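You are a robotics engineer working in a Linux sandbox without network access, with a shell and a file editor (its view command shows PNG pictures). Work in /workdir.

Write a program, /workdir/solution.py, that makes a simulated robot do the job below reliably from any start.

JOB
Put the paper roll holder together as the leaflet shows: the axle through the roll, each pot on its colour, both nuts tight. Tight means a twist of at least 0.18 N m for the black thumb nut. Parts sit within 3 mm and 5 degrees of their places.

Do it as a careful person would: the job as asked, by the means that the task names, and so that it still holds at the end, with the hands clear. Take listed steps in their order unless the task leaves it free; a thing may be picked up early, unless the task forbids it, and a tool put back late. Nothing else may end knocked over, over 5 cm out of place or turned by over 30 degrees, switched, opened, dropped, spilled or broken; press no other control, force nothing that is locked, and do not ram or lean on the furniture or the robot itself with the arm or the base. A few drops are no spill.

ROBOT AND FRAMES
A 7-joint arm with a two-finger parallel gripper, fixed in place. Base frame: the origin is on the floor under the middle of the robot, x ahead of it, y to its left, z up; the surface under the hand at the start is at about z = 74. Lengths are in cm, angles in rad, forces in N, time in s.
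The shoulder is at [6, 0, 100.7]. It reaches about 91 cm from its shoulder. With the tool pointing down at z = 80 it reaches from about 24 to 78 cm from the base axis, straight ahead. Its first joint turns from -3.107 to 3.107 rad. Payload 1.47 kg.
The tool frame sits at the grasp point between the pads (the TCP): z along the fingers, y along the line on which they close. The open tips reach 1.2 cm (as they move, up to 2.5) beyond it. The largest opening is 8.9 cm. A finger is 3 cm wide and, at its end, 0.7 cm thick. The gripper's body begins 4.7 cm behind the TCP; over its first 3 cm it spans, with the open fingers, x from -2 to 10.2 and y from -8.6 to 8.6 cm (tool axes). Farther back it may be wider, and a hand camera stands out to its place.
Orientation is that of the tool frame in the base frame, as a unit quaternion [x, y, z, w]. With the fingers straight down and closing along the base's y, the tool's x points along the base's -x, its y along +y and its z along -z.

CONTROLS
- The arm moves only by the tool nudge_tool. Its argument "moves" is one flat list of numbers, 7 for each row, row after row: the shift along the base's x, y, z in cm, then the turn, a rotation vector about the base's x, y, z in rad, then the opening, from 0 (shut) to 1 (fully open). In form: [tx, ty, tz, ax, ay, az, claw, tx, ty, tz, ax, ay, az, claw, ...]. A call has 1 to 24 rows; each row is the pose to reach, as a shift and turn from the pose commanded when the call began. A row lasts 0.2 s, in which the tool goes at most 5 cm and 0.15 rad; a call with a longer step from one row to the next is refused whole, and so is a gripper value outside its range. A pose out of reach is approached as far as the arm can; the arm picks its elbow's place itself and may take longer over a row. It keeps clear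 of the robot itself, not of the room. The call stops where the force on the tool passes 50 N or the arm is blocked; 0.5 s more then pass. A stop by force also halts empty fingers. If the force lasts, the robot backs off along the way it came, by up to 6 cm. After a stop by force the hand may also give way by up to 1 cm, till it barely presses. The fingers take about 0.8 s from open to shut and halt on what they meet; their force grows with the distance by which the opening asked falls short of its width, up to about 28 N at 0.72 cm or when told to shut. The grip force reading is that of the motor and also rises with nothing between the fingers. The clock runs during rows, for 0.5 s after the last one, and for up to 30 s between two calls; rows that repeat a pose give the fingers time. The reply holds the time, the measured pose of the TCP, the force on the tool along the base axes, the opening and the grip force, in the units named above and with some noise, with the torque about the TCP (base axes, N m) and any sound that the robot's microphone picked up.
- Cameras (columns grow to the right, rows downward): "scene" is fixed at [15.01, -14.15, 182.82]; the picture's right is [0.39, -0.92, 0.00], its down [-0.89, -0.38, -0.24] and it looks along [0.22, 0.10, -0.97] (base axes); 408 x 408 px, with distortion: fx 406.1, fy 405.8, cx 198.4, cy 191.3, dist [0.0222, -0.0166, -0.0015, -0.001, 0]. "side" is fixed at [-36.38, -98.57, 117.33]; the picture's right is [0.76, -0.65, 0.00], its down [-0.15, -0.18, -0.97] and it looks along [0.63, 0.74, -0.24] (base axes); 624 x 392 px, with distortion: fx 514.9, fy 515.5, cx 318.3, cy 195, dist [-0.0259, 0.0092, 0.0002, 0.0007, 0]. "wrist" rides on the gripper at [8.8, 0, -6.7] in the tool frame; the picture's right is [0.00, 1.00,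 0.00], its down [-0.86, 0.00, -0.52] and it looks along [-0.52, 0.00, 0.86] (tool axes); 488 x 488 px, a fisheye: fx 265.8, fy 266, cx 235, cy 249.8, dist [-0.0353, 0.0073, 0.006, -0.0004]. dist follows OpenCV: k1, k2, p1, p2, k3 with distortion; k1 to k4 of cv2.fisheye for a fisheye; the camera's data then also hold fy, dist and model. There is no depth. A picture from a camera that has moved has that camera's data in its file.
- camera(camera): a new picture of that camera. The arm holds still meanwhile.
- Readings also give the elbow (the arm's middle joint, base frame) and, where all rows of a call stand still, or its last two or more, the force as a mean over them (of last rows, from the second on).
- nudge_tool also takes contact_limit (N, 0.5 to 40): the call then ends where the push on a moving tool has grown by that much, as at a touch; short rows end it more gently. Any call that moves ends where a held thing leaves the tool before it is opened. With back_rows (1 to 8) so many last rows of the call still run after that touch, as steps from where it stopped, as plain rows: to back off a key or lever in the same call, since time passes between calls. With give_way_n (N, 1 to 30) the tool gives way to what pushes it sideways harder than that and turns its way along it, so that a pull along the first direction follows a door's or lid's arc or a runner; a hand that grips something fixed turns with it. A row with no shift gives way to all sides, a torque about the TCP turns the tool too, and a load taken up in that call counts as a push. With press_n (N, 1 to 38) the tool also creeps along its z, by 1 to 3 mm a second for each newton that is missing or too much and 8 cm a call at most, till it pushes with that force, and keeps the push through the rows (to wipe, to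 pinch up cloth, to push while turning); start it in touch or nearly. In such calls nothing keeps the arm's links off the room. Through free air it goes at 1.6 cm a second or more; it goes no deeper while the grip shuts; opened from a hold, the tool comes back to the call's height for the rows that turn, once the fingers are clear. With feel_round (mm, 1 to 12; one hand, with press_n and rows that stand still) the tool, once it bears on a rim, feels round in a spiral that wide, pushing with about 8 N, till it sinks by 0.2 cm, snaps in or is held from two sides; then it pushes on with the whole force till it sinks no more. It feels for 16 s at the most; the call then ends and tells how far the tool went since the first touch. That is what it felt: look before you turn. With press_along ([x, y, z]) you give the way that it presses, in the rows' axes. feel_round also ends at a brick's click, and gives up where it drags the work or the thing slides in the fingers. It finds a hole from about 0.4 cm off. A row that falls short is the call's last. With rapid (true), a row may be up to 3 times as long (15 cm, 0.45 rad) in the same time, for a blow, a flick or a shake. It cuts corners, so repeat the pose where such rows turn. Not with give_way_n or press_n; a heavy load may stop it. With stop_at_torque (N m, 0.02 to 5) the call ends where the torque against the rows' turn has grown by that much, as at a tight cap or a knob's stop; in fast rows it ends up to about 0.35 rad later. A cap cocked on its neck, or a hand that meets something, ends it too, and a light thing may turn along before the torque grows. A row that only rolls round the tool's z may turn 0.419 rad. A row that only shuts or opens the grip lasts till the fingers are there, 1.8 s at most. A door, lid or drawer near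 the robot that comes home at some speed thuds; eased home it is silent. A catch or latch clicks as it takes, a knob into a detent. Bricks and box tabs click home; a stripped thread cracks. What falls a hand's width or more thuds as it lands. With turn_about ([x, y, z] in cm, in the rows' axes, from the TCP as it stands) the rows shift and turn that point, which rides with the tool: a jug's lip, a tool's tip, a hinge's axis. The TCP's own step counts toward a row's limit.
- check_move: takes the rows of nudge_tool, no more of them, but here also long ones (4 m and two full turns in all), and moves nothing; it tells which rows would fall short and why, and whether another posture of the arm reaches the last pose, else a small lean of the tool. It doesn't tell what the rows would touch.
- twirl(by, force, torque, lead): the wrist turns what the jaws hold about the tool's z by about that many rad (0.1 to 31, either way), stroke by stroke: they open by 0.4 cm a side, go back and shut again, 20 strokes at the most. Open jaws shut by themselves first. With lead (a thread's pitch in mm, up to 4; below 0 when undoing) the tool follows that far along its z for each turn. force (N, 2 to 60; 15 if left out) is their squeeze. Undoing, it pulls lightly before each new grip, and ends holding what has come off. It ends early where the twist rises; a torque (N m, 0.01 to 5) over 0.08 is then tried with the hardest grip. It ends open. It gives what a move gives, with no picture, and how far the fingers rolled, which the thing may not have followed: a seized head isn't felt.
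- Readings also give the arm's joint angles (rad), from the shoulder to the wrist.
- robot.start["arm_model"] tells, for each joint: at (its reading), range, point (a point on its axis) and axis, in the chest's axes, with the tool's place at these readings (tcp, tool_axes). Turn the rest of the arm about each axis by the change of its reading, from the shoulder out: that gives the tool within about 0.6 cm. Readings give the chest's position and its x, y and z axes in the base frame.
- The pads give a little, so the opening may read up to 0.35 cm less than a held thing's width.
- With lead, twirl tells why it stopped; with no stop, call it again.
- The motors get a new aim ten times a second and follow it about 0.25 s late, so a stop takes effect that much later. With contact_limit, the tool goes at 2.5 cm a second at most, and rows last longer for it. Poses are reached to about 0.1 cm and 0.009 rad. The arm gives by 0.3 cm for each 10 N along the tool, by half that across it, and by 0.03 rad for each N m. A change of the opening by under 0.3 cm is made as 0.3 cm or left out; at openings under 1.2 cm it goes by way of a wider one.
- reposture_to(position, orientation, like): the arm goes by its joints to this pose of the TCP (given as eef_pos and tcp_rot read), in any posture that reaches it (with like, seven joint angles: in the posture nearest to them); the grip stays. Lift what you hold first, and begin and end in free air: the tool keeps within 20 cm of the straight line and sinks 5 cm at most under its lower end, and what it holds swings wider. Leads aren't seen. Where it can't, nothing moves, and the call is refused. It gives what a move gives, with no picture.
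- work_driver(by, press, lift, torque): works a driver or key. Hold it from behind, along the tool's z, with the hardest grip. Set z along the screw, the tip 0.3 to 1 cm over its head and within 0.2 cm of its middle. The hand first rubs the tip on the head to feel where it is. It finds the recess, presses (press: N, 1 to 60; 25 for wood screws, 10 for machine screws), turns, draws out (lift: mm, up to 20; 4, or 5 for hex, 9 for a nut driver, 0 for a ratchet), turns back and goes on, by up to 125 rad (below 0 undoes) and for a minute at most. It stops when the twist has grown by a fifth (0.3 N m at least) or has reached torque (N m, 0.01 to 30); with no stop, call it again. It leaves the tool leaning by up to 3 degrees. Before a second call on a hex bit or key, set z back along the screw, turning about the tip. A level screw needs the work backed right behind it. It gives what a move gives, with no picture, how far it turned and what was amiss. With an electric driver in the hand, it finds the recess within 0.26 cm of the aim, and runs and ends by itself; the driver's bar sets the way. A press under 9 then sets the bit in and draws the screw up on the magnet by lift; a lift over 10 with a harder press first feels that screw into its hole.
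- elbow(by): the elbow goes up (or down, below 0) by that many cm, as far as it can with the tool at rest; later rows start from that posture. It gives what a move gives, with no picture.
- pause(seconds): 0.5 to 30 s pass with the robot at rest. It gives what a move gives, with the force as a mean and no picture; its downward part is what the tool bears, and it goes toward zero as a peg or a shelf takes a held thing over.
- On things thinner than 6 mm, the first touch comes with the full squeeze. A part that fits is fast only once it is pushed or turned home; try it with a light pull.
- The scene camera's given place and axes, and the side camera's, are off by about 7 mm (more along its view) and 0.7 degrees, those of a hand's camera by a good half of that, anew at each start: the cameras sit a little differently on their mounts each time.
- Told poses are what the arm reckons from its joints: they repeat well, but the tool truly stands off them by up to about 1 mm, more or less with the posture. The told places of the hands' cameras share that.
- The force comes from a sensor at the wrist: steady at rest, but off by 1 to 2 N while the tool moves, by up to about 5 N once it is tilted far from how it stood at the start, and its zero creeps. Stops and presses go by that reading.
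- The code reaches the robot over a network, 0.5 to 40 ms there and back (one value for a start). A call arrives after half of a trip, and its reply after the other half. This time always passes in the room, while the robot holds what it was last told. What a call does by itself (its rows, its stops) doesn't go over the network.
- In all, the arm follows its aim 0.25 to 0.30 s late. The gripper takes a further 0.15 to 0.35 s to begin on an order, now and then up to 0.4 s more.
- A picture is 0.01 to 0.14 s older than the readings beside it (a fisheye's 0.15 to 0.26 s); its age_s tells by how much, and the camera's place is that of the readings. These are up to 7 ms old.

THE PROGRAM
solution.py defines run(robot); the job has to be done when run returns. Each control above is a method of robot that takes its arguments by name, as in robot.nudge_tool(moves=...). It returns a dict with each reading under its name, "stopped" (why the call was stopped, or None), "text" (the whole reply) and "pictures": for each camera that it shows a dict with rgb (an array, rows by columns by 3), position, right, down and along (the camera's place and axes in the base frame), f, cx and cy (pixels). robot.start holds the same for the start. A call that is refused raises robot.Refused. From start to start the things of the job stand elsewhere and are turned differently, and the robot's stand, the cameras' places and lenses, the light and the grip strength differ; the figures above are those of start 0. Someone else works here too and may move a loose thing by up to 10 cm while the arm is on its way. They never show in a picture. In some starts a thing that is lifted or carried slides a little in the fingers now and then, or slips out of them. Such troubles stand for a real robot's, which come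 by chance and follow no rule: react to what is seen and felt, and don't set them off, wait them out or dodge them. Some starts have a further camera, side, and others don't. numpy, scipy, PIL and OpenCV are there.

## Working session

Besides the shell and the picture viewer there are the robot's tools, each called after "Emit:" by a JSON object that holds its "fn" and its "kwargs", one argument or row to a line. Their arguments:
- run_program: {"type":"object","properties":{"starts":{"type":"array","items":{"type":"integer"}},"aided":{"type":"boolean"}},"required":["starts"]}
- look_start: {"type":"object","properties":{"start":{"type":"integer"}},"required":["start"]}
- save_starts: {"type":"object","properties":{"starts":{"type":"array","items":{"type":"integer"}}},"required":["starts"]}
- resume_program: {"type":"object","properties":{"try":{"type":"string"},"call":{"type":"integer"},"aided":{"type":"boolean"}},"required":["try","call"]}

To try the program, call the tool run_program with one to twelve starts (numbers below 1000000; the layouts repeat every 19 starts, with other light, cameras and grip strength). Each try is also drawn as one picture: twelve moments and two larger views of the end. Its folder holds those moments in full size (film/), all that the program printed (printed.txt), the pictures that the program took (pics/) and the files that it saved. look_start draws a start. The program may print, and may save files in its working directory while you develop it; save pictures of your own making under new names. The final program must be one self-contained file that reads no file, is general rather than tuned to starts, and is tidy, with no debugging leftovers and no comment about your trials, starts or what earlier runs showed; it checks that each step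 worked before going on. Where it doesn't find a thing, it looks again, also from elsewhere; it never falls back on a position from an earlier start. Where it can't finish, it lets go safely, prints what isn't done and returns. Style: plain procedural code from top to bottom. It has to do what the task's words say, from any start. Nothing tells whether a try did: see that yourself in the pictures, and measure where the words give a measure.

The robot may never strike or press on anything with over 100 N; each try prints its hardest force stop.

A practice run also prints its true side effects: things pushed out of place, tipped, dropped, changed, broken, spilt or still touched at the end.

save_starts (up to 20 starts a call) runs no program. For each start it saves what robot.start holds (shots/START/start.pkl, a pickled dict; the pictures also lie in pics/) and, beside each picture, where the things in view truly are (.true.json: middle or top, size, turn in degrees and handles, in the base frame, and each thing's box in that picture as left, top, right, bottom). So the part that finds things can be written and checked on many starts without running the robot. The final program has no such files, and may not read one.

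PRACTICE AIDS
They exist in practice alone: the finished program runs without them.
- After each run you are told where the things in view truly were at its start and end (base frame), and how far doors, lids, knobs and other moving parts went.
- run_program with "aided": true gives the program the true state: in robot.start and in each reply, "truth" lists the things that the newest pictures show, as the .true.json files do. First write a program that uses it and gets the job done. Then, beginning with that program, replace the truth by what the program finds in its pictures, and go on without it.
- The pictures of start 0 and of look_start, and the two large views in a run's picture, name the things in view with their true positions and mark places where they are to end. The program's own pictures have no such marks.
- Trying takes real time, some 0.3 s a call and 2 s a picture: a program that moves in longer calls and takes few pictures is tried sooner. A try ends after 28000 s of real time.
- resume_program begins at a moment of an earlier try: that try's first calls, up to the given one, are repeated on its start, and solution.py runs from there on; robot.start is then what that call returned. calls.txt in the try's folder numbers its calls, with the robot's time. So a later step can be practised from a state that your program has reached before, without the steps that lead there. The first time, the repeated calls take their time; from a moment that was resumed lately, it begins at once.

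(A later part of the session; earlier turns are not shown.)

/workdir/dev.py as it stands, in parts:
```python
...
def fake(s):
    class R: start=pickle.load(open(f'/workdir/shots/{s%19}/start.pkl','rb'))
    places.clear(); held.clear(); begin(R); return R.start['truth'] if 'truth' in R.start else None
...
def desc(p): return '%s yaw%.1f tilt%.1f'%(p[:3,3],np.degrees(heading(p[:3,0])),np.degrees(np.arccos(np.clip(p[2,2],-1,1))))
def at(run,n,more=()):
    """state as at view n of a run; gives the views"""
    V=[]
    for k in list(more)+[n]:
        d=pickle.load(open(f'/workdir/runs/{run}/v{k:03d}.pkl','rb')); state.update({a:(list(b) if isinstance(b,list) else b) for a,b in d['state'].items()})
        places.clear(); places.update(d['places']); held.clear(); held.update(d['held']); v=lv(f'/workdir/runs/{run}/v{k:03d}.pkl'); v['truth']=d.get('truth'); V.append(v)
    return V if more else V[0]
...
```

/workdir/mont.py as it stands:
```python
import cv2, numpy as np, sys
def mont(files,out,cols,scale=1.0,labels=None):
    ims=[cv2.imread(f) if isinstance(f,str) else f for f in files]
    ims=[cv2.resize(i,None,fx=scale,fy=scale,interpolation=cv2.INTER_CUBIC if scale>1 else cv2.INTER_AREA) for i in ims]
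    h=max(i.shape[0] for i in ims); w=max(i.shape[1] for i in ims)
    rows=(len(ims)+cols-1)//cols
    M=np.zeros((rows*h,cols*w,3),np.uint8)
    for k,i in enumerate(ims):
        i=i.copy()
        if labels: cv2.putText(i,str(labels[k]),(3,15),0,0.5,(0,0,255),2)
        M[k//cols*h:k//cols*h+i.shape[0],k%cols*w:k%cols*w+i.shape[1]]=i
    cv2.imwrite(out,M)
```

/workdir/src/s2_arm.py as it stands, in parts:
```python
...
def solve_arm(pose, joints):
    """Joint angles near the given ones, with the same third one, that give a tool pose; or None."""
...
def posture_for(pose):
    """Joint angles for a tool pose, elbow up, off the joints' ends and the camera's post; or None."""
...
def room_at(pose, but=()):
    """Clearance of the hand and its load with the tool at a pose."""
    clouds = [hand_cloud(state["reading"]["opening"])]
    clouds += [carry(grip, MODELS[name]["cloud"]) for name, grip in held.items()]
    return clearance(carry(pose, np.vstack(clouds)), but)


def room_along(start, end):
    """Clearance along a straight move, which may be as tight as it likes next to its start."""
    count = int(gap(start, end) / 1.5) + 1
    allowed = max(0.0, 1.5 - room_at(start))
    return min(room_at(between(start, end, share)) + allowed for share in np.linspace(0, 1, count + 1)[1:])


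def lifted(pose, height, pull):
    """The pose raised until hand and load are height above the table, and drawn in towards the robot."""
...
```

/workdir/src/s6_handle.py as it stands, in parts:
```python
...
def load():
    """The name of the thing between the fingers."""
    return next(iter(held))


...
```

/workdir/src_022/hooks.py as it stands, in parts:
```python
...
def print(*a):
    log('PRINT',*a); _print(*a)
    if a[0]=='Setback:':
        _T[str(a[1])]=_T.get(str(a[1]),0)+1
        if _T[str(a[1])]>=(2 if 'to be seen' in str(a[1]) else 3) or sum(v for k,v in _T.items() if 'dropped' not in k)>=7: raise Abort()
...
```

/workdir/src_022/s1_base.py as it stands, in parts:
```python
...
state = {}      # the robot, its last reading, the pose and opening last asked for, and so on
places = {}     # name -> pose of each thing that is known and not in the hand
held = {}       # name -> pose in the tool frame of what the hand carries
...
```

Emit:
{"fn": "run_program", "kwargs": {
  "starts": [200,201,202,203,204,205,206,207,208,209,210,211]
}}

```text
start 200: the program ran to its end; ended at 1161 s after 767 calls; force stops 0; side effects: none; picture: runs/023_start200/film.png
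truly, at the start (base frame, cm): roll holder base middle [29.7, 42.1, 76.1], turned 46.0 degrees; slotted holder cheek middle [41.4, 22.1, 78.9], turned -44.0 degrees; slotted holder cheek middle [49.0, 30.1, 78.9], turned -44.0 degrees; green crayon pot middle [35.8, 16.2, 78.6], turned 16.0 degrees; red crayon pot middle [53.4, 24.9, 78.6], turned 133.0 degrees; blue crayon pot middle [56.8, 33.8, 78.6], turned 103.0 degrees; yellow crayon pot middle [69.6, 22.8, 78.6], turned 15.0 degrees; drawing paper roll middle [-2.7, 77.1, 78.0], turned 36.0 degrees; wooden roll axle middle [2.1, 70.4, 77.6], turned 36.0 degrees; paper guide bar middle [6.2, 64.8, 77.1], turned 36.0 degrees; black thumb nut middle [40.4, 27.1, 76.4], turned -135.0 degrees; black thumb nut middle [50.1, 16.4, 76.4], turned 102.0 degrees; holder parts board middle [50.3, 20.5, 74.9], turned -44.0 degrees
truly, at the end (base frame, cm): roll holder base middle [29.7, 41.8, 76.1], turned 45.0 degrees; slotted holder cheek middle [38.1, 50.3, 79.1], turned -135.0 degrees; slotted holder cheek middle [21.2, 33.3, 79.1], turned 45.0 degrees; green crayon pot middle [26.8, 49.7, 78.1], turned 53.0 degrees; red crayon pot middle [16.9, 39.8, 78.1], turned -142.0 degrees; blue crayon pot middle [31.7, 54.7, 78.1], turned 137.0 degrees; yellow crayon pot middle [21.8, 44.7, 78.1], turned 63.0 degrees; drawing paper roll middle [29.7, 41.9, 81.0], turned 45.0 degrees; wooden roll axle middle [29.7, 41.9, 81.2], turned 45.0 degrees; paper guide bar middle [35.9, 35.6, 76.9], turned 45.0 degrees; black thumb nut middle [27.0, 26.7, 78.0], turned 25.0 degrees; black thumb nut middle [44.8, 44.5, 78.0], turned -77.0 degrees; paper roll board middle [1.5, 71.2, 75.6], turned -54.0 degrees; holder parts board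 middle [50.3, 20.5, 74.9], turned -44.0 degrees; paper roll holder leaflet middle [47.7, 65.4, 87.3], turned -45.0 degrees
The paper roll holder is put together.

start 201: the program ran to its end; ended at 1572 s after 1127 calls; force stops 0; side effects: none; picture: runs/023_start201/film.png
truly, at the start (base frame, cm): roll holder base middle [29.6, 38.8, 76.1], turned -47.0 degrees; slotted holder cheek middle [46.0, 19.9, 78.9], turned -52.0 degrees; slotted holder cheek middle [54.7, 26.7, 78.9], turned -52.0 degrees; green crayon pot middle [53.6, 11.3, 78.6], turned 117.0 degrees; red crayon pot middle [66.4, 2.4, 76.5], turned -143.0 degrees; blue crayon pot middle [72.8, 31.5, 76.5], turned -56.0 degrees; yellow crayon pot middle [74.4, 20.9, 77.5], turned -132.0 degrees; drawing paper roll middle [3.2, 69.0, 78.0], turned 50.0 degrees; wooden roll axle middle [9.5, 63.7, 77.6], turned 50.0 degrees; paper guide bar middle [14.9, 59.3, 77.1], turned 50.0 degrees; black thumb nut middle [54.8, 2.6, 76.4], turned 150.0 degrees; black thumb nut middle [53.1, -5.0, 74.6], turned 19.0 degrees; paper roll board middle [8.7, 64.4, 75.6], turned -40.0 degrees; paper roll holder leaflet middle [51.9, 61.3, 87.3], turned -43.0 degrees
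truly, at the end (base frame, cm): roll holder base middle [29.6, 38.8, 76.1], turned -47.0 degrees; slotted holder cheek middle [37.7, 29.9, 79.1], turned 133.0 degrees; slotted holder cheek middle [21.5, 47.6, 79.1], turned -47.0 degrees; green crayon pot middle [37.6, 41.4, 78.1], turned -153.0 degrees; red crayon pot middle [28.0, 51.6, 78.1], turned -4.0 degrees; blue crayon pot middle [42.3, 36.2, 78.1], turned -53.0 degrees; yellow crayon pot middle [32.9, 46.5, 78.1], turned -71.0 degrees; drawing paper roll middle [29.6, 38.8, 81.0], turned 133.0 degrees; wooden roll axle middle [29.6, 38.9, 81.2], turned 133.0 degrees; paper guide bar middle [23.2, 32.7, 76.9], turned 133.0 degrees; black thumb nut middle [31.7, 23.5, 78.0], turned -33.0 degrees; black thumb nut middle [14.6, 42.0, 78.0], turned -48.0 degrees; holder parts board middle [54.5, 17.1, 74.9], turned -52.0 degrees; paper roll holder leaflet middle [51.9, 61.3, 87.3], turned -43.0 degrees
Setback: the green pot slipped out of the fingers
Setback: the first nut is upside down
Setback: the first nut did not get to its place
The paper roll holder is put together.

start 202: the program ran to its end; ended at 914 s after 659 calls; force stops 0; side effects: none; picture: runs/023_start202/film.png
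truly, at the start (base frame, cm): roll holder base middle [31.7, 49.8, 76.1], turned -46.0 degrees; slotted holder cheek middle [45.0, 24.0, 78.9], turned -46.0 degrees; slotted holder cheek middle [52.9, 31.7, 78.9], turned -46.0 degrees; green crayon pot middle [55.0, 21.9, 78.6], turned -30.0 degrees; red crayon pot middle [60.0, 12.0, 78.6], turned -8.0 degrees; blue crayon pot middle [71.7, 29.4, 77.5], turned 151.0 degrees; yellow crayon pot middle [68.2, 38.7, 76.5], turned 130.0 degrees; drawing paper roll middle [2.3, 76.2, 78.0], turned 52.0 degrees; wooden roll axle middle [8.7, 71.2, 77.6], turned 52.0 degrees; paper guide bar middle [14.2, 66.8, 77.1], turned 52.0 degrees; black thumb nut middle [63.4, 17.9, 76.4], turned 139.0 degrees; black thumb nut middle [42.0, 30.4, 75.4], turned -132.0 degrees; holder parts board middle [53.9, 22.1, 74.9], turned -46.0 degrees
truly, at the end (base frame, cm): roll holder base middle [31.7, 49.8, 76.1], turned -46.0 degrees; slotted holder cheek middle [40.0, 41.2, 79.1], turned 134.0 degrees; slotted holder cheek middle [23.3, 58.4, 79.1], turned -46.0 degrees; green crayon pot middle [39.5, 52.7, 78.1], turned 37.0 degrees; red crayon pot middle [29.7, 62.7, 78.1], turned 74.0 degrees; blue crayon pot middle [44.5, 47.6, 78.1], turned -178.0 degrees; yellow crayon pot middle [34.7, 57.7, 78.1], turned -132.0 degrees; drawing paper roll middle [31.6, 49.8, 81.0], turned -46.0 degrees; wooden roll axle middle [31.6, 49.9, 81.2], turned -46.0 degrees; paper guide bar middle [25.4, 43.7, 76.9], turned 134.0 degrees; black thumb nut middle [63.4, 17.9, 76.4], turned 139.0 degrees; black thumb nut middle [51.6, 10.6, 76.4], turned -87.0 degrees; holder parts board middle [53.9, 22.1, 74.9], turned -46.0 degrees
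Setback: the second nut is not to be seen
Stopped: the base is not to be seen
Not done: first nut, second nut

start 203: the program ran to its end; ended at 1168 s after 795 calls; force stops 0; side effects: none; picture: runs/023_start203/film.png
truly, at the start (base frame, cm): roll holder base middle [42.2, 2.0, 76.1], turned -97.0 degrees; slotted holder cheek middle [41.6, -21.9, 78.9], turned -90.0 degrees; slotted holder cheek middle [52.6, -21.9, 78.9], turned -90.0 degrees; green crayon pot middle [49.6, -34.2, 78.6], turned 10.0 degrees; red crayon pot middle [33.7, -41.4, 78.6], turned 77.0 degrees; blue crayon pot middle [69.4, -29.4, 76.5], turned -88.0 degrees; yellow crayon pot middle [60.1, -40.2, 78.6], turned 20.0 degrees; drawing paper roll middle [48.3, 42.1, 78.0], turned -3.0 degrees; wooden roll axle middle [47.9, 33.9, 77.6], turned -3.0 degrees; paper guide bar middle [47.6, 26.9, 77.1], turned -3.0 degrees; black thumb nut middle [31.9, -26.2, 76.4], turned 139.0 degrees; black thumb nut middle [31.7, -20.5, 76.4], turned 101.0 degrees; holder parts board middle [46.7, -29.4, 74.9], turned -90.0 degrees
truly, at the end (base frame, cm): roll holder base middle [41.9, 2.0, 76.1], turned -97.0 degrees; slotted holder cheek middle [43.3, 13.9, 79.1], turned -97.0 degrees; slotted holder cheek middle [40.5, -9.9, 79.1], turned 83.0 degrees; green crayon pot middle [49.1, -2.4, 78.1], turned 81.0 degrees; red crayon pot middle [50.7, 11.5, 78.1], turned 174.0 degrees; blue crayon pot middle [48.3, -9.3, 78.1], turned -68.0 degrees; yellow crayon pot middle [49.9, 4.6, 78.1], turned 66.0 degrees; drawing paper roll middle [41.9, 1.9, 81.0], turned 83.0 degrees; wooden roll axle middle [41.9, 2.0, 81.2], turned 83.0 degrees; paper guide bar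 middle [33.2, 3.0, 76.9], turned 83.0 degrees; black thumb nut middle [31.7, -9.5, 78.0], turned -60.0 degrees; black thumb nut middle [34.6, 15.5, 78.0], turned -43.0 degrees; paper roll holder leaflet middle [75.0, 2.5, 87.3], turned -90.0 degrees; holder parts board middle [46.7, -29.4, 74.9], turned -90.0 degrees; paper roll board middle [48.0, 34.9, 75.6], turned -93.0 degrees
The paper roll holder is put together.

start 204: the program ran to its end; ended at 1532 s after 1141 calls; force stops 0; side effects: none; picture: runs/023_start204/film.png
truly, at the start (base frame, cm): roll holder base middle [43.8, -0.7, 76.1], turned -91.0 degrees; slotted holder cheek middle [40.2, -31.0, 78.9], turned -92.0 degrees; slotted holder cheek middle [51.1, -31.4, 78.9], turned -92.0 degrees; green crayon pot middle [45.0, -42.1, 78.6], turned 160.0 degrees; red crayon pot middle [40.6, -50.6, 78.6], turned -53.0 degrees; blue crayon pot middle [56.0, -40.4, 78.6], turned -173.0 degrees; yellow crayon pot middle [58.3, -49.1, 78.6], turned -24.0 degrees; drawing paper roll middle [48.1, 38.5, 78.0], turned -7.0 degrees; wooden roll axle middle [47.1, 30.4, 77.6], turned -7.0 degrees; paper guide bar middle [46.2, 23.5, 77.1], turned -7.0 degrees; black thumb nut middle [41.7, -24.6, 75.4], turned -2.0 degrees; black thumb nut middle [33.5, -32.6, 76.4], turned -150.0 degrees; holder parts board middle [44.9, -38.6, 74.9], turned -92.0 degrees
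truly, at the end (base frame, cm): roll holder base middle [43.8, -0.8, 76.1], turned -91.0 degrees; slotted holder cheek middle [44.0, 11.2, 79.1], turned -91.0 degrees; slotted holder cheek middle [43.6, -12.8, 79.1], turned 89.0 degrees; green crayon pot middle [51.4, -4.4, 78.1], turned 175.0 degrees; red crayon pot middle [51.6, 9.6, 78.1], turned 10.0 degrees; blue crayon pot middle [51.2, -11.4, 78.1], turned -148.0 degrees; yellow crayon pot middle [51.4, 2.6, 78.1], turned 69.0 degrees; drawing paper roll middle [43.7, -0.8, 81.0], turned 89.0 degrees; wooden roll axle middle [43.7, -0.8, 81.2], turned 89.0 degrees; paper guide bar middle [34.9, -0.7, 76.9], turned 89.0 degrees; black thumb nut middle [34.7, -13.2, 78.0], turned 102.0 degrees; black thumb nut middle [35.2, 12.0, 78.0], turned 58.0 degrees; holder parts board middle [44.9, -38.6, 74.9], turned -92.0 degrees; paper roll holder leaflet middle [75.0, 1.9, 87.3], turned -90.0 degrees
Setback: the green pot has moved
Setback: the second nut is upside down
The paper roll holder is put together.

start 205: the program ran to its end; ended at 1263 s after 919 calls; force stops 0; side effects: none; picture: runs/023_start205/film.png
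truly, at the start (base frame, cm): roll holder base middle [47.6, 4.5, 76.1], turned -85.0 degrees; slotted holder cheek middle [41.7, -21.5, 78.9], turned -91.0 degrees; slotted holder cheek middle [52.7, -21.6, 78.9], turned -91.0 degrees; green crayon pot middle [44.1, -29.0, 78.6], turned -91.0 degrees; red crayon pot middle [34.9, -29.9, 78.6], turned -90.0 degrees; blue crayon pot middle [59.9, -24.0, 78.6], turned -173.0 degrees; yellow crayon pot middle [57.5, -36.7, 78.6], turned -117.0 degrees; drawing paper roll middle [46.4, 44.3, 78.0], turned 4.0 degrees; wooden roll axle middle [47.0, 36.1, 77.6], turned 4.0 degrees; paper guide bar middle [47.5, 29.1, 77.1], turned 4.0 degrees; black thumb nut middle [52.2, -13.4, 74.6], turned 167.0 degrees; black thumb nut middle [33.4, -18.3, 76.4], turned -123.0 degrees; paper roll holder leaflet middle [74.8, 7.3, 87.3], turned -91.0 degrees
truly, at the end (base frame, cm): roll holder base middle [47.5, 4.5, 76.1], turned -85.0 degrees; slotted holder cheek middle [48.6, -7.5, 79.1], turned 95.0 degrees; slotted holder cheek middle [46.4, 16.4, 79.1], turned -85.0 degrees; green crayon pot middle [55.4, 1.7, 78.1], turned -90.0 degrees; red crayon pot middle [54.1, 15.6, 78.1], turned -22.0 degrees; blue crayon pot middle [56.1, -5.3, 78.1], turned -165.0 degrees; yellow crayon pot middle [54.8, 8.7, 78.1], turned -30.0 degrees; drawing paper roll middle [47.5, 4.5, 81.0], turned 95.0 degrees; wooden roll axle middle [47.5, 4.6, 81.2], turned 95.0 degrees; paper guide bar middle [38.7, 3.7, 76.9], turned 95.0 degrees; black thumb nut middle [39.9, -8.9, 78.0], turned 29.0 degrees; black thumb nut middle [37.6, 16.2, 78.0], turned 85.0 degrees; paper roll board middle [47.0, 37.1, 75.6], turned -86.0 degrees; paper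 roll holder leaflet middle [74.8, 7.3, 87.3], turned -91.0 degrees
Setback: the second nut is upside down
The paper roll holder is put together.

start 206: the program ran to its end; ended at 1220 s after 807 calls; force stops 0; side effects: none; picture: runs/023_start206/film.png
truly, at the start (base frame, cm): roll holder base middle [44.5, 13.0, 76.1], turned 85.0 degrees; slotted holder cheek middle [41.8, -14.7, 78.9], turned -85.0 degrees; slotted holder cheek middle [52.8, -13.8, 78.9], turned -85.0 degrees; green crayon pot middle [45.0, -22.0, 78.6], turned -85.0 degrees; red crayon pot middle [47.4, -32.7, 78.6], turned -59.0 degrees; blue crayon pot middle [68.6, -16.3, 76.5], turned -68.0 degrees; yellow crayon pot middle [66.2, -31.1, 77.5], turned 21.0 degrees; drawing paper roll middle [47.6, 56.5, 78.0], turned -9.0 degrees; wooden roll axle middle [46.3, 48.4, 77.6], turned -9.0 degrees; paper guide bar middle [45.2, 41.5, 77.1], turned -9.0 degrees; black thumb nut middle [53.5, -20.3, 76.4], turned 134.0 degrees; black thumb nut middle [37.9, -27.9, 76.4], turned -69.0 degrees; holder parts board middle [47.5, -21.8, 74.9], turned -85.0 degrees
truly, at the end (base frame, cm): roll holder base middle [44.5, 12.8, 76.1], turned 84.0 degrees; slotted holder cheek middle [45.7, 24.8, 79.1], turned -96.0 degrees; slotted holder cheek middle [43.3, 0.9, 79.1], turned 84.0 degrees; green crayon pot middle [37.3, 17.1, 78.1], turned -23.0 degrees; red crayon pot middle [35.9, 3.2, 78.1], turned 22.0 degrees; blue crayon pot middle [38.0, 24.1, 78.1], turned -41.0 degrees; yellow crayon pot middle [36.6, 10.1, 78.1], turned -5.0 degrees; drawing paper roll middle [44.5, 12.9, 81.0], turned -96.0 degrees; wooden roll axle middle [44.5, 12.9, 81.2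], turned -96.0 degrees; paper guide bar middle [53.2, 12.1, 76.9], turned 84.0 degrees; black thumb nut middle [52.0, -0.6, 78.0], turned -58.0 degrees; black thumb nut middle [54.5, 24.5, 78.0], turned 137.0 degrees; paper roll board middle [46.5, 49.4, 75.6], turned -99.0 degrees; paper roll holder leaflet middle [75.0, 12.5, 87.3], turned -90.0 degrees
The paper roll holder is put together.

start 207: the program ran to its end; ended at 1260 s after 912 calls; force stops 0; side effects: none; picture: runs/023_start207/film.png
truly, at the start (base frame, cm): roll holder base middle [37.8, 47.3, 76.1], turned -46.0 degrees; slotted holder cheek middle [49.0, 21.4, 78.9], turned -41.0 degrees; slotted holder cheek middle [56.3, 29.7, 78.9], turned -41.0 degrees; green crayon pot middle [55.6, 19.8, 78.6], turned 177.0 degrees; red crayon pot middle [68.0, 1.8, 76.5], turned 50.0 degrees; blue crayon pot middle [61.0, 36.2, 78.6], turned 16.0 degrees; yellow crayon pot middle [69.7, 29.7, 78.6], turned 73.0 degrees; drawing paper roll middle [6.4, 72.1, 78.0], turned 51.0 degrees; wooden roll axle middle [12.7, 66.9, 77.6], turned 51.0 degrees; paper guide bar middle [18.1, 62.5, 77.1], turned 51.0 degrees; black thumb nut middle [47.1, 14.1, 76.4], turned 59.0 degrees; black thumb nut middle [56.9, -1.0, 75.4], turned -13.0 degrees; holder parts board middle [57.9, 20.2, 74.9], turned -41.0 degrees
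truly, at the end (base frame, cm): roll holder base middle [37.7, 46.9, 76.1], turned -45.0 degrees; slotted holder cheek middle [46.1, 38.3, 79.1], turned 135.0 degrees; slotted holder cheek middle [29.3, 55.4, 79.1], turned -46.0 degrees; green crayon pot middle [45.5, 49.7, 78.1], turned -108.0 degrees; red crayon pot middle [35.8, 59.8, 78.1], turned 95.0 degrees; blue crayon pot middle [50.5, 44.7, 78.1], turned 51.0 degrees; yellow crayon pot middle [40.7, 54.8, 78.1], turned 138.0 degrees; drawing paper roll middle [6.4, 72.1, 78.0], turned 51.0 degrees; wooden roll axle middle [12.6, 66.9, 77.6], turned 51.0 degrees; paper guide bar middle [31.5, 40.6, 76.9], turned 134.0 degrees; black thumb nut middle [22.6, 49.7, 78.0], turned -103.0 degrees; black thumb nut middle [40.3, 31.7, 78.0], turned 87.0 degrees; paper roll board middle [12.0, 67.6, 75.6], turned -39.0 degrees; paper roll holder leaflet middle [54.8, 65.4, 87.3], turned -45.0 degrees; holder parts board middle [57.9, 20.2, 74.9], turned -41.0 degrees
Setback: the axle did not get to its place
Setback: the axle did not get to its place
Setback: the axle did not get to its place
ABORT step ['roll']
Not done: axle, roll

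start 208: the program ran to its end; ended at 1289 s after 895 calls; force stops 0; side effects: none; picture: runs/023_start208/film.png
truly, at the start (base frame, cm): roll holder base middle [30.2, 40.8, 76.1], turned 45.0 degrees; slotted holder cheek middle [43.9, 19.2, 78.9], turned -37.0 degrees; slotted holder cheek middle [50.5, 28.0, 78.9], turned -37.0 degrees; green crayon pot middle [52.1, 19.5, 78.6], turned -65.0 degrees; red crayon pot middle [65.9, 4.1, 76.5], turned 55.0 degrees; blue crayon pot middle [54.6, 36.0, 78.6], turned 152.0 degrees; yellow crayon pot middle [74.3, 15.9, 76.5], turned -131.0 degrees; drawing paper roll middle [5.4, 67.0, 78.0], turned 41.0 degrees; wooden roll axle middle [10.7, 60.8, 77.6], turned 41.0 degrees; paper guide bar middle [15.3, 55.5, 77.1], turned 41.0 degrees; black thumb nut middle [40.4, 11.1, 76.4], turned 48.0 degrees; black thumb nut middle [45.4, 9.3, 76.4], turned 135.0 degrees; holder parts board middle [52.9, 18.7, 74.9], turned -37.0 degrees; paper roll holder leaflet middle [52.8, 60.3, 87.3], turned -45.0 degrees
truly, at the end (base frame, cm): roll holder base middle [30.2, 40.5, 76.1], turned 45.0 degrees; slotted holder cheek middle [21.8, 32.0, 79.1], turned 45.0 degrees; slotted holder cheek middle [38.7, 49.0, 79.1], turned -135.0 degrees; green crayon pot middle [27.3, 48.4, 78.1], turned -26.0 degrees; red crayon pot middle [17.5, 38.5, 78.1], turned 64.0 degrees; blue crayon pot middle [32.3, 53.4, 78.1], turned -147.0 degrees; yellow crayon pot middle [22.4, 43.4, 78.1], turned 94.0 degrees; drawing paper roll middle [30.2, 40.5, 81.0], turned 45.0 degrees; wooden roll axle middle [30.2, 40.5, 81.2], turned 45.0 degrees; paper guide bar middle [36.5, 34.4, 76.9], turned 45.0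 degrees; black thumb nut middle [45.4, 43.3, 78.0], turned -153.0 degrees; black thumb nut middle [27.6, 25.4, 78.0], turned -38.0 degrees; holder parts board middle [52.9, 18.7, 74.9], turned -37.0 degrees; paper roll holder leaflet middle [52.8, 60.3, 87.3], turned -45.0 degrees; paper roll board middle [10.1, 61.6, 75.6], turned -49.0 degrees
The paper roll holder is put together.

start 209: the program ran to its end; ended at 1794 s after 1303 calls; force stops 0; side effects: none; picture: runs/023_start209/film.png
truly, at the start (base frame, cm): roll holder base middle [41.5, 14.2, 76.1], turned -2.0 degrees; slotted holder cheek middle [35.0, -14.5, 78.9], turned -92.0 degrees; slotted holder cheek middle [46.0, -14.8, 78.9], turned -92.0 degrees; green crayon pot middle [32.8, -23.1, 78.6], turned 158.0 degrees; red crayon pot middle [40.4, -26.3, 78.6], turned -16.0 degrees; blue crayon pot middle [53.9, -31.4, 78.6], turned -171.0 degrees; yellow crayon pot middle [61.1, -15.5, 76.5], turned -93.0 degrees; drawing paper roll middle [41.0, 49.8, 78.0], turned -7.0 degrees; wooden roll axle middle [40.0, 41.7, 77.6], turned -7.0 degrees; paper guide bar middle [39.2, 34.7, 77.1], turned -7.0 degrees; black thumb nut middle [27.1, -12.1, 76.4], turned -133.0 degrees; black thumb nut middle [40.8, -38.8, 74.6], turned -48.0 degrees; holder parts board middle [39.8, -22.2, 74.9], turned -92.0 degrees
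truly, at the end (base frame, cm): roll holder base middle [41.5, 14.1, 76.1], turned -2.0 degrees; slotted holder cheek middle [53.4, 13.7, 79.1], turned 177.0 degrees; slotted holder cheek middle [29.5, 14.6, 79.1], turned -2.0 degrees; green crayon pot middle [45.3, 21.5, 78.1], turned -133.0 degrees; red crayon pot middle [31.3, 22.1, 78.1], turned 57.0 degrees; blue crayon pot middle [52.3, 21.3, 78.1], turned -110.0 degrees; yellow crayon pot middle [38.3, 21.9, 78.1], turned -11.0 degrees; drawing paper roll middle [41.5, 14.1, 81.0], turned -2.0 degrees; wooden roll axle middle [41.5, 14.1, 81.2], turned -2.0 degrees; paper guide bar middle [41.1, 5.4, 76.9], turned -2.0 degrees; black thumb nut middle [28.5, 5.8, 78.0], turned 40.0 degrees; black thumb nut middle [42.7, -29.3, 76.4], turned -15.0 degrees; paper roll board middle [40.2, 42.7, 75.6], turned -97.0 degrees; paper roll holder leaflet middle [70.0, 13.4, 87.3], turned -88.0 degrees
Setback: the yellow pot slipped out of the fingers
Setback: the second cheek slipped out of the fingers
Setback: the first cheek slipped out of the fingers
Setback: the first cheek did not get to its place
Setback: the second nut is upside down
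Setback: the second nut slipped out of the fingers
Setback: the second nut is upside down
ABORT step ['first nut', 'second nut']
Not done: second nut

start 210: the program ran to its end; ended at 1156 s after 794 calls; force stops 0; side effects: none; picture: runs/023_start210/film.png
truly, at the start (base frame, cm): roll holder base middle [42.2, 2.6, 76.1], turned -97.0 degrees; slotted holder cheek middle [40.2, -24.0, 78.9], turned -84.0 degrees; slotted holder cheek middle [51.2, -22.9, 78.9], turned -84.0 degrees; green crayon pot middle [42.0, -33.8, 78.6], turned -19.0 degrees; red crayon pot middle [47.2, -50.4, 76.5], turned -179.0 degrees; blue crayon pot middle [56.6, -29.5, 78.6], turned -170.0 degrees; yellow crayon pot middle [59.2, -39.6, 78.6], turned -82.0 degrees; drawing paper roll middle [50.7, 45.4, 78.0], turned 1.0 degrees; wooden roll axle middle [50.8, 37.2, 77.6], turned 1.0 degrees; paper guide bar middle [50.9, 30.2, 77.1], turned 1.0 degrees; black thumb nut middle [33.3, -26.4, 76.4], turned 116.0 degrees; black thumb nut middle [33.7, -42.2, 76.4], turned -58.0 degrees; holder parts board middle [46.0, -30.9, 74.9], turned -84.0 degrees
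truly, at the end (base frame, cm): roll holder base middle [41.8, 2.3, 76.1], turned -98.0 degrees; slotted holder cheek middle [43.4, 14.2, 79.1], turned -98.0 degrees; slotted holder cheek middle [40.2, -9.6, 79.1], turned 83.0 degrees; green crayon pot middle [48.9, -2.1, 78.1], turned 70.0 degrees; red crayon pot middle [50.7, 11.8, 78.1], turned -143.0 degrees; blue crayon pot middle [48.0, -9.1, 78.1], turned -145.0 degrees; yellow crayon pot middle [49.8, 4.8, 78.1], turned -3.0 degrees; drawing paper roll middle [41.8, 2.3, 81.0], turned 82.0 degrees; wooden roll axle middle [41.9, 2.4, 81.2], turned 82.0 degrees; paper guide bar middle [33.1, 3.5, 76.9], turned 83.0 degrees; black thumb nut middle [31.4, -9.0, 78.0], turned -68.0 degrees; black thumb nut middle [34.7, 16.0, 78.0], turned 172.0 degrees; paper roll holder leaflet middle [74.2, 0.7, 87.3], turned -90.0 degrees; holder parts board middle [46.0, -30.9, 74.9], turned -84.0 degrees
The paper roll holder is put together.

start 211: the program ran to its end; ended at 1103 s after 766 calls; force stops 0; side effects: none; picture: runs/023_start211/film.png
truly, at the start (base frame, cm): roll holder base middle [32.2, 45.5, 76.1], turned 53.0 degrees; slotted holder cheek middle [47.4, 22.5, 78.9], turned -46.0 degrees; slotted holder cheek middle [55.3, 30.2, 78.9], turned -46.0 degrees; green crayon pot middle [45.3, 36.9, 76.5], turned 45.0 degrees; red crayon pot middle [58.8, 11.7, 78.6], turned 62.0 degrees; blue crayon pot middle [64.2, 30.3, 78.6], turned 169.0 degrees; yellow crayon pot middle [68.3, 22.1, 78.6], turned -34.0 degrees; drawing paper roll middle [8.0, 74.3, 78.0], turned 46.0 degrees; wooden roll axle middle [13.9, 68.6, 77.6], turned 46.0 degrees; paper guide bar middle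 [19.0, 63.8, 77.1], turned 46.0 degrees; black thumb nut middle [47.9, 15.4, 76.4], turned -73.0 degrees; black thumb nut middle [53.4, 2.4, 76.4], turned -78.0 degrees; paper roll board middle [13.2, 69.3, 75.6], turned -44.0 degrees
truly, at the end (base frame, cm): roll holder base middle [32.3, 45.4, 76.1], turned 53.0 degrees; slotted holder cheek middle [39.5, 55.0, 79.1], turned -127.0 degrees; slotted holder cheek middle [25.0, 35.9, 79.1], turned 53.0 degrees; green crayon pot middle [28.3, 52.8, 78.1], turned 8.0 degrees; red crayon pot middle [19.9, 41.7, 78.1], turned 114.0 degrees; blue crayon pot middle [32.6, 58.4, 78.1], turned -148.0 degrees; yellow crayon pot middle [24.1, 47.2, 78.1], turned 12.0 degrees; drawing paper roll middle [32.3, 45.5, 81.0], turned -127.0 degrees; wooden roll axle middle [32.3, 45.5, 81.2], turned -127.0 degrees; paper guide bar middle [39.3, 40.1, 76.9], turned 53.0 degrees; black thumb nut middle [46.9, 50.2, 78.0], turned 103.0 degrees; black thumb nut middle [31.7, 30.1, 78.0], turned 111.0 degrees; paper roll board middle [13.2, 69.3, 75.6], turned -44.0 degrees
The paper roll holder is put together.
```

```bash
cd /workdir; hl(){ grep -v '^   \. ' runs/$1/log.txt | cut -c1-150; }; echo 202; hl 023_start202 | grep 'nut\|base' | sed -n '1,4p'; hl 023_start202 | sed -n '/STEP.*nut/,$p' | head -40; echo 207; hl 023_start207 | sed -n '/STEP roll/,/STEP bar/p' | head -22; echo 209; hl 023_start209 | sed -n '/STEP.*nut/,$p' | grep -v 'recheck\|slid?' | head -90
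```

```text
202
[49 t83 c83] survey base [31.68 49.8  76.28] yaw-45.9 tilt0.1
[49 t83 c83] survey first nut [63.47 17.86 76.44] yaw-44.4 tilt0.0
[49 t83 c83] survey second nut [42.02 30.44 75.36] yaw-43.4 tilt90.0
[110 t189 c94]  recheck base True [31.71 49.72 76.28] yaw-45.8 tilt0.1 
[618 t834 c171] ==== STEP second nut
[627 t846 c172]  recheck base True [31.71 49.78 76.27] yaw-45.9 tilt0.0 
[627 t846 c172] measure second nut True 0.80 [42.06 30.41 75.48] yaw137.0 tilt90.0 
[627 t846 c172] rearrange second nut
[627 t846 c173] pick second nut 2.76 [0.6  0.   1.95] [42.01 30.46 77.52] hd-43 lean15
[640 t863 c173]  regauge second nut [0.64 0.03 1.98] 
[652 t874 c174]  regauge second nut [0.61 0.03 2.03] 
[653 t875 c174] brought second nut [50.77 10.35 79.1 ] hd14 lean30
[655 t878 c174] lower short -0.32
[655 t878 c174] release
[657 t882 c174] ==== STEP second nut
[657 t882 c174]  travel failed [53.96 10.81 87.59] hd0 lean0
[657 t882 c175]  travel failed [53.68 11.64 87.59] hd30 lean0
[657 t882 c176]  travel failed [53.79  9.95 87.59] hd-30 lean0
[657 t882 c176]  travel failed [53.03 12.21 87.59] hd60 lean0
[657 t882 c177]  travel failed [53.96 10.81 87.59] hd0 lean0
[657 t882 c177]  travel failed [53.68 11.64 87.59] hd30 lean0
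[657 t882 c178]  travel failed [53.79  9.95 87.59] hd-30 lean0
[657 t882 c178]  travel failed [53.03 12.21 87.59] hd60 lean0
[657 t882 c178] measure second nut False 0.80 [52.28 10.7  77.35] yaw14.3 tilt44.9
[657 t882 c179]  travel failed [60.17 10.82 97.86] hd0 lean0
[657 t882 c179]  travel failed [59.05 14.75 97.86] hd30 lean0
[657 t882 c180]  travel failed [59.17  6.86 97.86] hd-30 lean0
[657 t882 c180]  travel failed [56.12 17.59 97.86] hd60 lean0
[657 t882 c181]  travel failed [60.17 10.82 97.86] hd0 lean0
[657 t882 c181]  travel failed [59.05 14.75 97.86] hd30 lean0
[657 t882 c182]  travel failed [59.17  6.86 97.86] hd-30 lean0
[657 t882 c182]  travel failed [56.12 17.59 97.86] hd60 lean0
[657 t882 c182]  travel failed [60.17 10.82 97.86] hd0 lean0
[657 t882 c183]  travel failed [59.05 14.75 97.86] hd30 lean0
[657 t882 c183]  travel failed [59.17  6.86 97.86] hd-30 lean0
[657 t882 c184]  travel failed [56.12 17.59 97.86] hd60 lean0
[657 t882 c184]  travel failed [61.7  22.12 96.3 ] hd0 lean0
[657 t882 c185]  travel failed [60.59 26.05 96.3 ] hd30 lean0
[657 t882 c185]  travel failed [60.7  18.16 96.3 ] hd-30 lean0
[657 t882 c186]  travel failed [57.66 28.89 96.3 ] hd60 lean0
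[657 t882 c186]  travel failed [61.7  22.12 96.3 ] hd0 lean0
[657 t882 c187]  travel failed [60.59 26.05 96.3 ] hd30 lean0
[657 t882 c187]  travel failed [60.7  18.16 96.3 ] hd-30 lean0
[657 t882 c188]  travel failed [57.66 28.89 96.3 ] hd60 lean0
207
[396 t578 c129] ==== STEP roll
[404 t589 c130] measure roll True 0.85 [ 6.39 72.12 78.02] yaw50.4 tilt0.1 
[411 t600 c131]  recheck roll True [ 6.34 72.16 78.02] yaw50.6 tilt0.1 
[411 t600 c133] measure axle True 0.75 [12.66 66.98 77.61] yaw50.8 tilt0.0 
[411 t600 c133] feed_axle
[411 t600 c133] pick axle 1.6 [ 2.25 -0.    2.9 ] [10.51 64.35 79.  ] hd51 lean30
[424 t615 c133]  regauge axle [ 2.27 -0.01  3.06] 
[437 t628 c134]  travel failed [-11.42  50.53  79.53] hd51 lean30
[437 t628 c134] PRINT Setback: the axle did not get to its place
[437 t628 c134] free_hand
[439 t629 c134]  regauge axle [2.26 0.02 2.92] 
[463 t651 c134]  regauge axle [ 2.27 -0.02  3.04] 
[464 t652 c134] brought axle [10.57 64.2  79.12] hd49 lean30
[466 t656 c134] lower short -0.10
[466 t656 c134] release
[477 t669 c135] measure base True 0.98 [37.69 46.99 76.3 ] yaw-45.4 tilt0.1 
[477 t669 c135] ==== STEP roll
[485 t681 c136]  recheck axle False [12.69 66.96 77.31] yaw50.8 tilt0.0 
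[485 t681 c136] measure roll True 0.97 [ 6.37 72.14 78.03] yaw50.4 tilt0.0 
[492 t692 c137]  recheck roll True [ 6.39 72.13 78.03] yaw50.6 tilt0.1 
[492 t692 c139] measure axle True 0.76 [12.73 67.1  77.62] yaw51.2 tilt0.0 
[492 t692 c139] feed_axle
209
[851 t1246 c295] ==== STEP first nut
[860 t1256 c296] measure first nut True 0.90 [ 27.01 -12.1   76.46] yaw119.6 tilt0.0 
[860 t1256 c296] pick first nut 2.76 [0.  0.  2.1] [ 27.01 -12.1   78.56] hd-30 lean0
[873 t1270 c297]  regauge first nut [0.07 0.05 2.03] 
[873 t1270 c297] free_turn (np.float64(-2.7), np.float64(2.7))
[886 t1283 c298]  regauge first nut [0.05 0.03 2.1 ] 
[887 t1284 c298] brought first nut [28.52  5.92 80.73] hd163 lean0
[889 t1288 c298] lower short 0.03
[889 t1288 c298] sink True
[892 t1294 c298] screw_down first nut
[892 t1294 c298] free_turn (np.float64(-2.7), np.float64(2.7))
[932 t1386 c298] ==== STEP first nut
[939 t1393 c299] measure first nut True 0.94 [28.46  5.86 78.09] yaw58.9 tilt0.0 
[939 t1393 c299] DONE first nut
[939 t1393 c299] ==== STEP second nut
[951 t1410 c301] measure second nut True 0.75 [ 40.85 -38.69  74.65] yaw-112.4 tilt0.0 
[951 t1410 c302] pick second nut 2.76 [0.  0.  2.1] [ 40.85 -38.69  76.75] hd-52 lean0
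[964 t1427 c302]  regauge second nut [0.04 0.04 2.04] 
[964 t1427 c302] free_turn (np.float64(-2.7), np.float64(-0.5))
[982 t1445 c302]  regauge second nut [0.05 0.03 2.08] 
[983 t1446 c303] brought second nut [53.68  4.83 80.69] hd163 lean0
[985 t1449 c303] lower short -0.29
[985 t1449 c303] sink True
[996 t1460 c303] free_turn (np.float64(-2.7), np.float64(-0.5))
[1007 t1470 c303]  regauge second nut [0.09 0.01 2.06] 
[1008 t1471 c303] brought second nut [53.73  4.83 80.66] hd163 lean0
[1010 t1474 c303] lower short -0.28
[1010 t1474 c303] sink True
[1021 t1484 c303] PRINT Setback: the second nut is upside down
[1021 t1484 c303] free_hand
[1023 t1485 c303]  regauge second nut [0.11 0.02 1.99] 
[1043 t1503 c304]  regauge second nut [0.07 0.03 2.04] 
[1044 t1504 c304] brought second nut [ 42.56 -29.17  78.94] hd-31 lean0
[1046 t1507 c304] lower short -0.24
[1046 t1507 c304] release
[1057 t1520 c304] measure base True 0.95 [41.36 14.15 76.29] yaw-2.2 tilt0.1 
[1057 t1520 c304] ==== STEP second nut
[1068 t1535 c305] measure second nut True 0.88 [ 42.61 -29.11  76.46] yaw171.2 tilt180.0 
[1068 t1535 c305] rearrange second nut
[1068 t1535 c309] pick second nut 2.76 [-1.2   0.    2.15] [ 42.47 -27.85  78.57] hd-84 lean60
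[1082 t1557 c310]  regauge second nut [-1.17  0.02  2.11] 
[1104 t1578 c311]  regauge second nut [-1.2   0.    2.15] 
[1105 t1580 c311] brought second nut [ 44.41 -30.3   78.88] hd-31 lean30
[1107 t1583 c311] lower short -0.15
[1107 t1583 c311] release
[1109 t1586 c311] ==== STEP second nut
[1120 t1597 c312] measure second nut True 0.92 [ 42.63 -29.26  77.3 ] yaw-31.6 tilt90.0 
[1120 t1597 c312] rearrange second nut
[1120 t1597 c312] pick second nut 2.76 [0.  0.  2.1] [ 41.37 -28.49  78.78] hd-32 lean45
[1134 t1612 c313]  regauge second nut [-0.    0.15  2.14] 
[1145 t1625 c313] PRINT Setback: the second nut slipped out of the fingers
[1145 t1625 c313] free_hand
[1155 t1636 c314] measure base True 0.94 [41.34 14.14 76.29] yaw-2.2 tilt0.1 
[1155 t1636 c314] ==== STEP second nut
[1166 t1649 c316] measure second nut False 0.00 [ 42.49 -29.18  77.18] yaw148.7 tilt45.1
[1186 t1680 c323] measure second nut True 0.93 [ 46.63 -34.31  76.46] yaw-8.1 tilt0.0 
[1186 t1680 c323] pick second nut 2.76 [0.  0.  2.1] [ 46.63 -34.31  78.56] hd-38 lean0
[1199 t1696 c323]  regauge second nut [0.02 0.02 2.01] 
[1199 t1696 c323] free_turn (np.float64(-2.7), np.float64(-0.5))
[1214 t1711 c324]  regauge second nut [0.02 0.02 2.08] 
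[1215 t1712 c324] brought second nut [53.61  4.83 80.68] hd163 lean0
[1217 t1716 c324] lower short -0.21
[1217 t1716 c324] sink True
[1228 t1726 c324] free_turn (np.float64(-2.7), np.float64(-0.5))
[1239 t1737 c324]  regauge second nut [0.06 0.04 2.03] 
[1240 t1738 c324] brought second nut [53.65  4.8  80.63] hd163 lean0
[1242 t1741 c324] lower short -0.28
[1242 t1741 c324] sink True
[1253 t1751 c324] PRINT Setback: the second nut is upside down
[1253 t1751 c324] ABORT step ['first nut', 'second nut']
[1253 t1751 c324] free_hand
[1255 t1752 c325]  regauge second nut [0.06 0.03 2.01] 
[1275 t1770 c325]  regauge second nut [0.02 0.05 2.01] 
[1276 t1770 c325] brought second nut [ 42.6  -29.16  78.9 ] hd-46 lean0
[1278 t1774 c325] lower short -0.30
[1278 t1774 c325] release
[1280 t1776 c325] inspect
[1294 t1794 c326] PRINT Not done: second nut
```

```bash
cd /workdir && grep -A14 '^\[424 ' runs/023_start207/log.txt | cut -c1-170; echo; grep -B6 'first nut did not get' runs/023_start201/log.txt | cut -c1-170; echo; grep -B6 'first cheek did not get' runs/023_start209/log.txt | cut -c1-170; echo;  grep -B4 '^\[657 t882 c174\] ==== STEP' runs/023_start202/log.txt | cut -c1-170
cat > t33.py <<'E'
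from dev import *
fake(202); V=at('023_start202',len(glob.glob('runs/023_start202/v*.pkl'))-1)
d=pickle.load(open('runs/023_start202/state0657.pkl','rb')); places.clear(); held.clear(); places.update(d['places']); state.update(d['state']); state['reading']['opening']=3.76
p=state['aim']; print(desc(p),room_at(p),state['reading']['joint angles'])
for h,pl in product((12,19,30),(0,8)):
    via=lifted(p,h,pl); print(h,pl,room_at(via),room_along(p,via),solve_arm(via,state['reading']['joint angles']), posture_for(via))
E
python3 t33.py
```

```text
[424 t615 c133]  regauge axle [ 2.27 -0.01  3.06] 
   . 425 reposture_to  t617 [ 8.1  62.45 83.19] F[-0.2  0.6 -0.8] M[-0.09 -0.07 -0.03] w1.57 j1.36 
   . 426 reposture_to  t618 [ 5.68 60.46 83.39] F[ 0.1  0.9 -0.6] M[-0.14  0.01 -0.02] w1.57 j1.43 
   . 427 reposture_to  t618 [ 3.58 58.24 83.59] F[ 0.2  0.9 -0.7] M[-0.14  0.01 -0.01] w1.57 j1.49 
   . 428 reposture_to  t619 [ 1.64 56.07 83.68] F[ 0.   0.5 -1. ] M[-0.07 -0.04 -0.01] w1.57 j1.54 
   . 429 reposture_to  t620 [-0.13 53.63 83.71] F[ 0.1  1.1 -0.7] M[-0.17 -0.01 -0.03] w1.57 j1.61 
   . 430 reposture_to  t621 [-1.7 51.2 83.7] F[ 0.1  0.5 -0.7] M[-0.09  0.01  0.  ] w1.57 j1.67 
   . 431 reposture_to  t622 [-3.03 48.72 83.68] F[ 0.   0.7 -0.6] M[-0.11  0.   -0.01] w1.57 j1.73 
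   . 432 reposture_to  t622 [-4.11 46.18 83.51] F[-0.1  0.6 -1. ] M[-0.08 -0.04 -0.02] w1.57 j1.79 
   . 433 reposture_to  t623 [-5.02 43.6  83.39] F[ 0.1  0.8 -0.7] M[-0.12 -0.01 -0.02] w1.57 j1.85 
   . 434 reposture_to  t624 [-5.69 41.06 83.16] F[-0.1  0.7 -0.8] M[-0.1  -0.02 -0.02] w1.57 j1.90 
   . 435 reposture_to  t625 [-6.13 38.43 82.86] F[-0.2  0.5 -0.9] M[-0.07 -0.05 -0.01] w1.57 j1.96 
   . 436 nudge_tool  t626 [-6.33 36.59 82.66] F[-0.1  1.  -1.1] M[-0.13 -0.04 -0.04] w1.57 j2.02 
   . 437 nudge_tool  t628 [-6.76 37.88 82.34] F[-0.1  0.4 -0.7] M[-0.07 -0.02 -0.01] w1.57 j2.04 
[437 t628 c134]  travel failed [-11.42  50.53  79.53] hd51 lean30

   . 974 view v128
[974 t1330 c200]  regauge first nut [-0.04  0.05  2.1 ] 
   . 975 nudge_tool  t1333 [50.76  5.86 85.33] F[1.6 0.4 0.7] M[0.01 0.27 0.03] w2.76 j-0.53 
   . 976 reposture_to  t1335 [51.52  6.12 84.69] F[ 1.9 -5.4 -0.8] M[0.56 0.2  0.36] w2.76 j-0.34 
   . 977 nudge_tool  t1336 [51.42  6.32 88.77] F[ 0.1 -1.7  1. ] M[0.22 0.1  0.16] w2.76 j-0.27 
[977 t1336 c201]  travel failed [52.36  6.11 82.69] hd8 lean15
[977 t1336 c201] PRINT Setback: the first nut did not get to its place

   . 595 reposture_to  t932 [38.46 -4.8  85.57] F[-0.4 -0.3 -0.4] M[ 0.05 -0.06 -0.01] w1.60 j-0.91 
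   . 596 reposture_to  t932 [38.24 -2.4  85.54] F[-0.2 -0.4 -0.5] M[ 0.06 -0.02 -0.01] w1.60 j-0.91 
   . 597 reposture_to  t933 [37.84 -0.17 85.53] F[-0.3 -1.1 -0.2] M[ 0.02 -0.01 -0.01] w1.60 j-0.91 
   . 598 reposture_to  t934 [37.39  1.86 85.67] F[ 1.3 -6.8  2.6] M[-0.53 -0.2  -0.06] w1.73 j-0.90 
   . 599 nudge_tool  t936 [37.22  2.1  89.44] F[-0.4 -0.2 -0.7] M[ 0.04 -0.05 -0.01] w1.64 j-0.93 
[599 t936 c262]  travel failed [29.48 14.75 84.12] hd88 lean0
[599 t936 c262] PRINT Setback: the first cheek did not get to its place

[655 t878 c174] lower short -0.32
[655 t878 c174] release
   . 656 nudge_tool  t880 [50.77 10.36 78.8 ] F[0.3 0.2 0.3] M[-0.04  0.05  0.  ] w3.76 j-0.56 
   . 657 nudge_tool  t882 [47.89  9.69 84.03] F[0.  0.5 0.4] M[-0.06  0.03 -0.03] w3.76 j-1.12 
[657 t882 c174] ==== STEP second nut
[47.87  9.59 84.  ] yaw14.4 tilt150.0 4.0389620445506536 [-0.133, 0.126, 0.494, 2.649, 0.649, -0.175, -0.581]
12 0 7.215359651625639 4.665809965209987 [-0.16 -0.24  0.49  2.74  0.62  0.11 -0.5 ] [ 0.24 -0.23  0.    2.78  0.1   0.07 -0.11]
12 8 10.22897797673778 5.197440248992339 [-0.1  -0.44  0.49  2.89  0.8   0.18 -0.61] [ 0.24 -0.43  0.    2.94  0.08  0.1  -0.09]
19 0 19.0 4.8586012145537 [-0.23 -0.46  0.49  2.67  0.54  0.4  -0.42] [ 0.22 -0.42  0.    2.69  0.04  0.35 -0.06]
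19 8 19.0 5.132530122283483 [-0.22 -0.69  0.49  2.8   0.66  0.51 -0.5 ] [ 0.22 -0.63  0.    2.84  0.04  0.41 -0.06]
30 0 29.29725761947466 4.822629082708491 [-0.37 -0.63  0.49  2.43  0.5   0.8  -0.4 ] [ 0.22 -0.55  0.    2.46  0.03  0.71 -0.05]
30 8 30.0 5.041879164857472 [-0.43 -0.86  0.49  2.54  0.62  0.94 -0.51] [ 0.22 -0.74  0.    2.58  0.03  0.79 -0.05]
```

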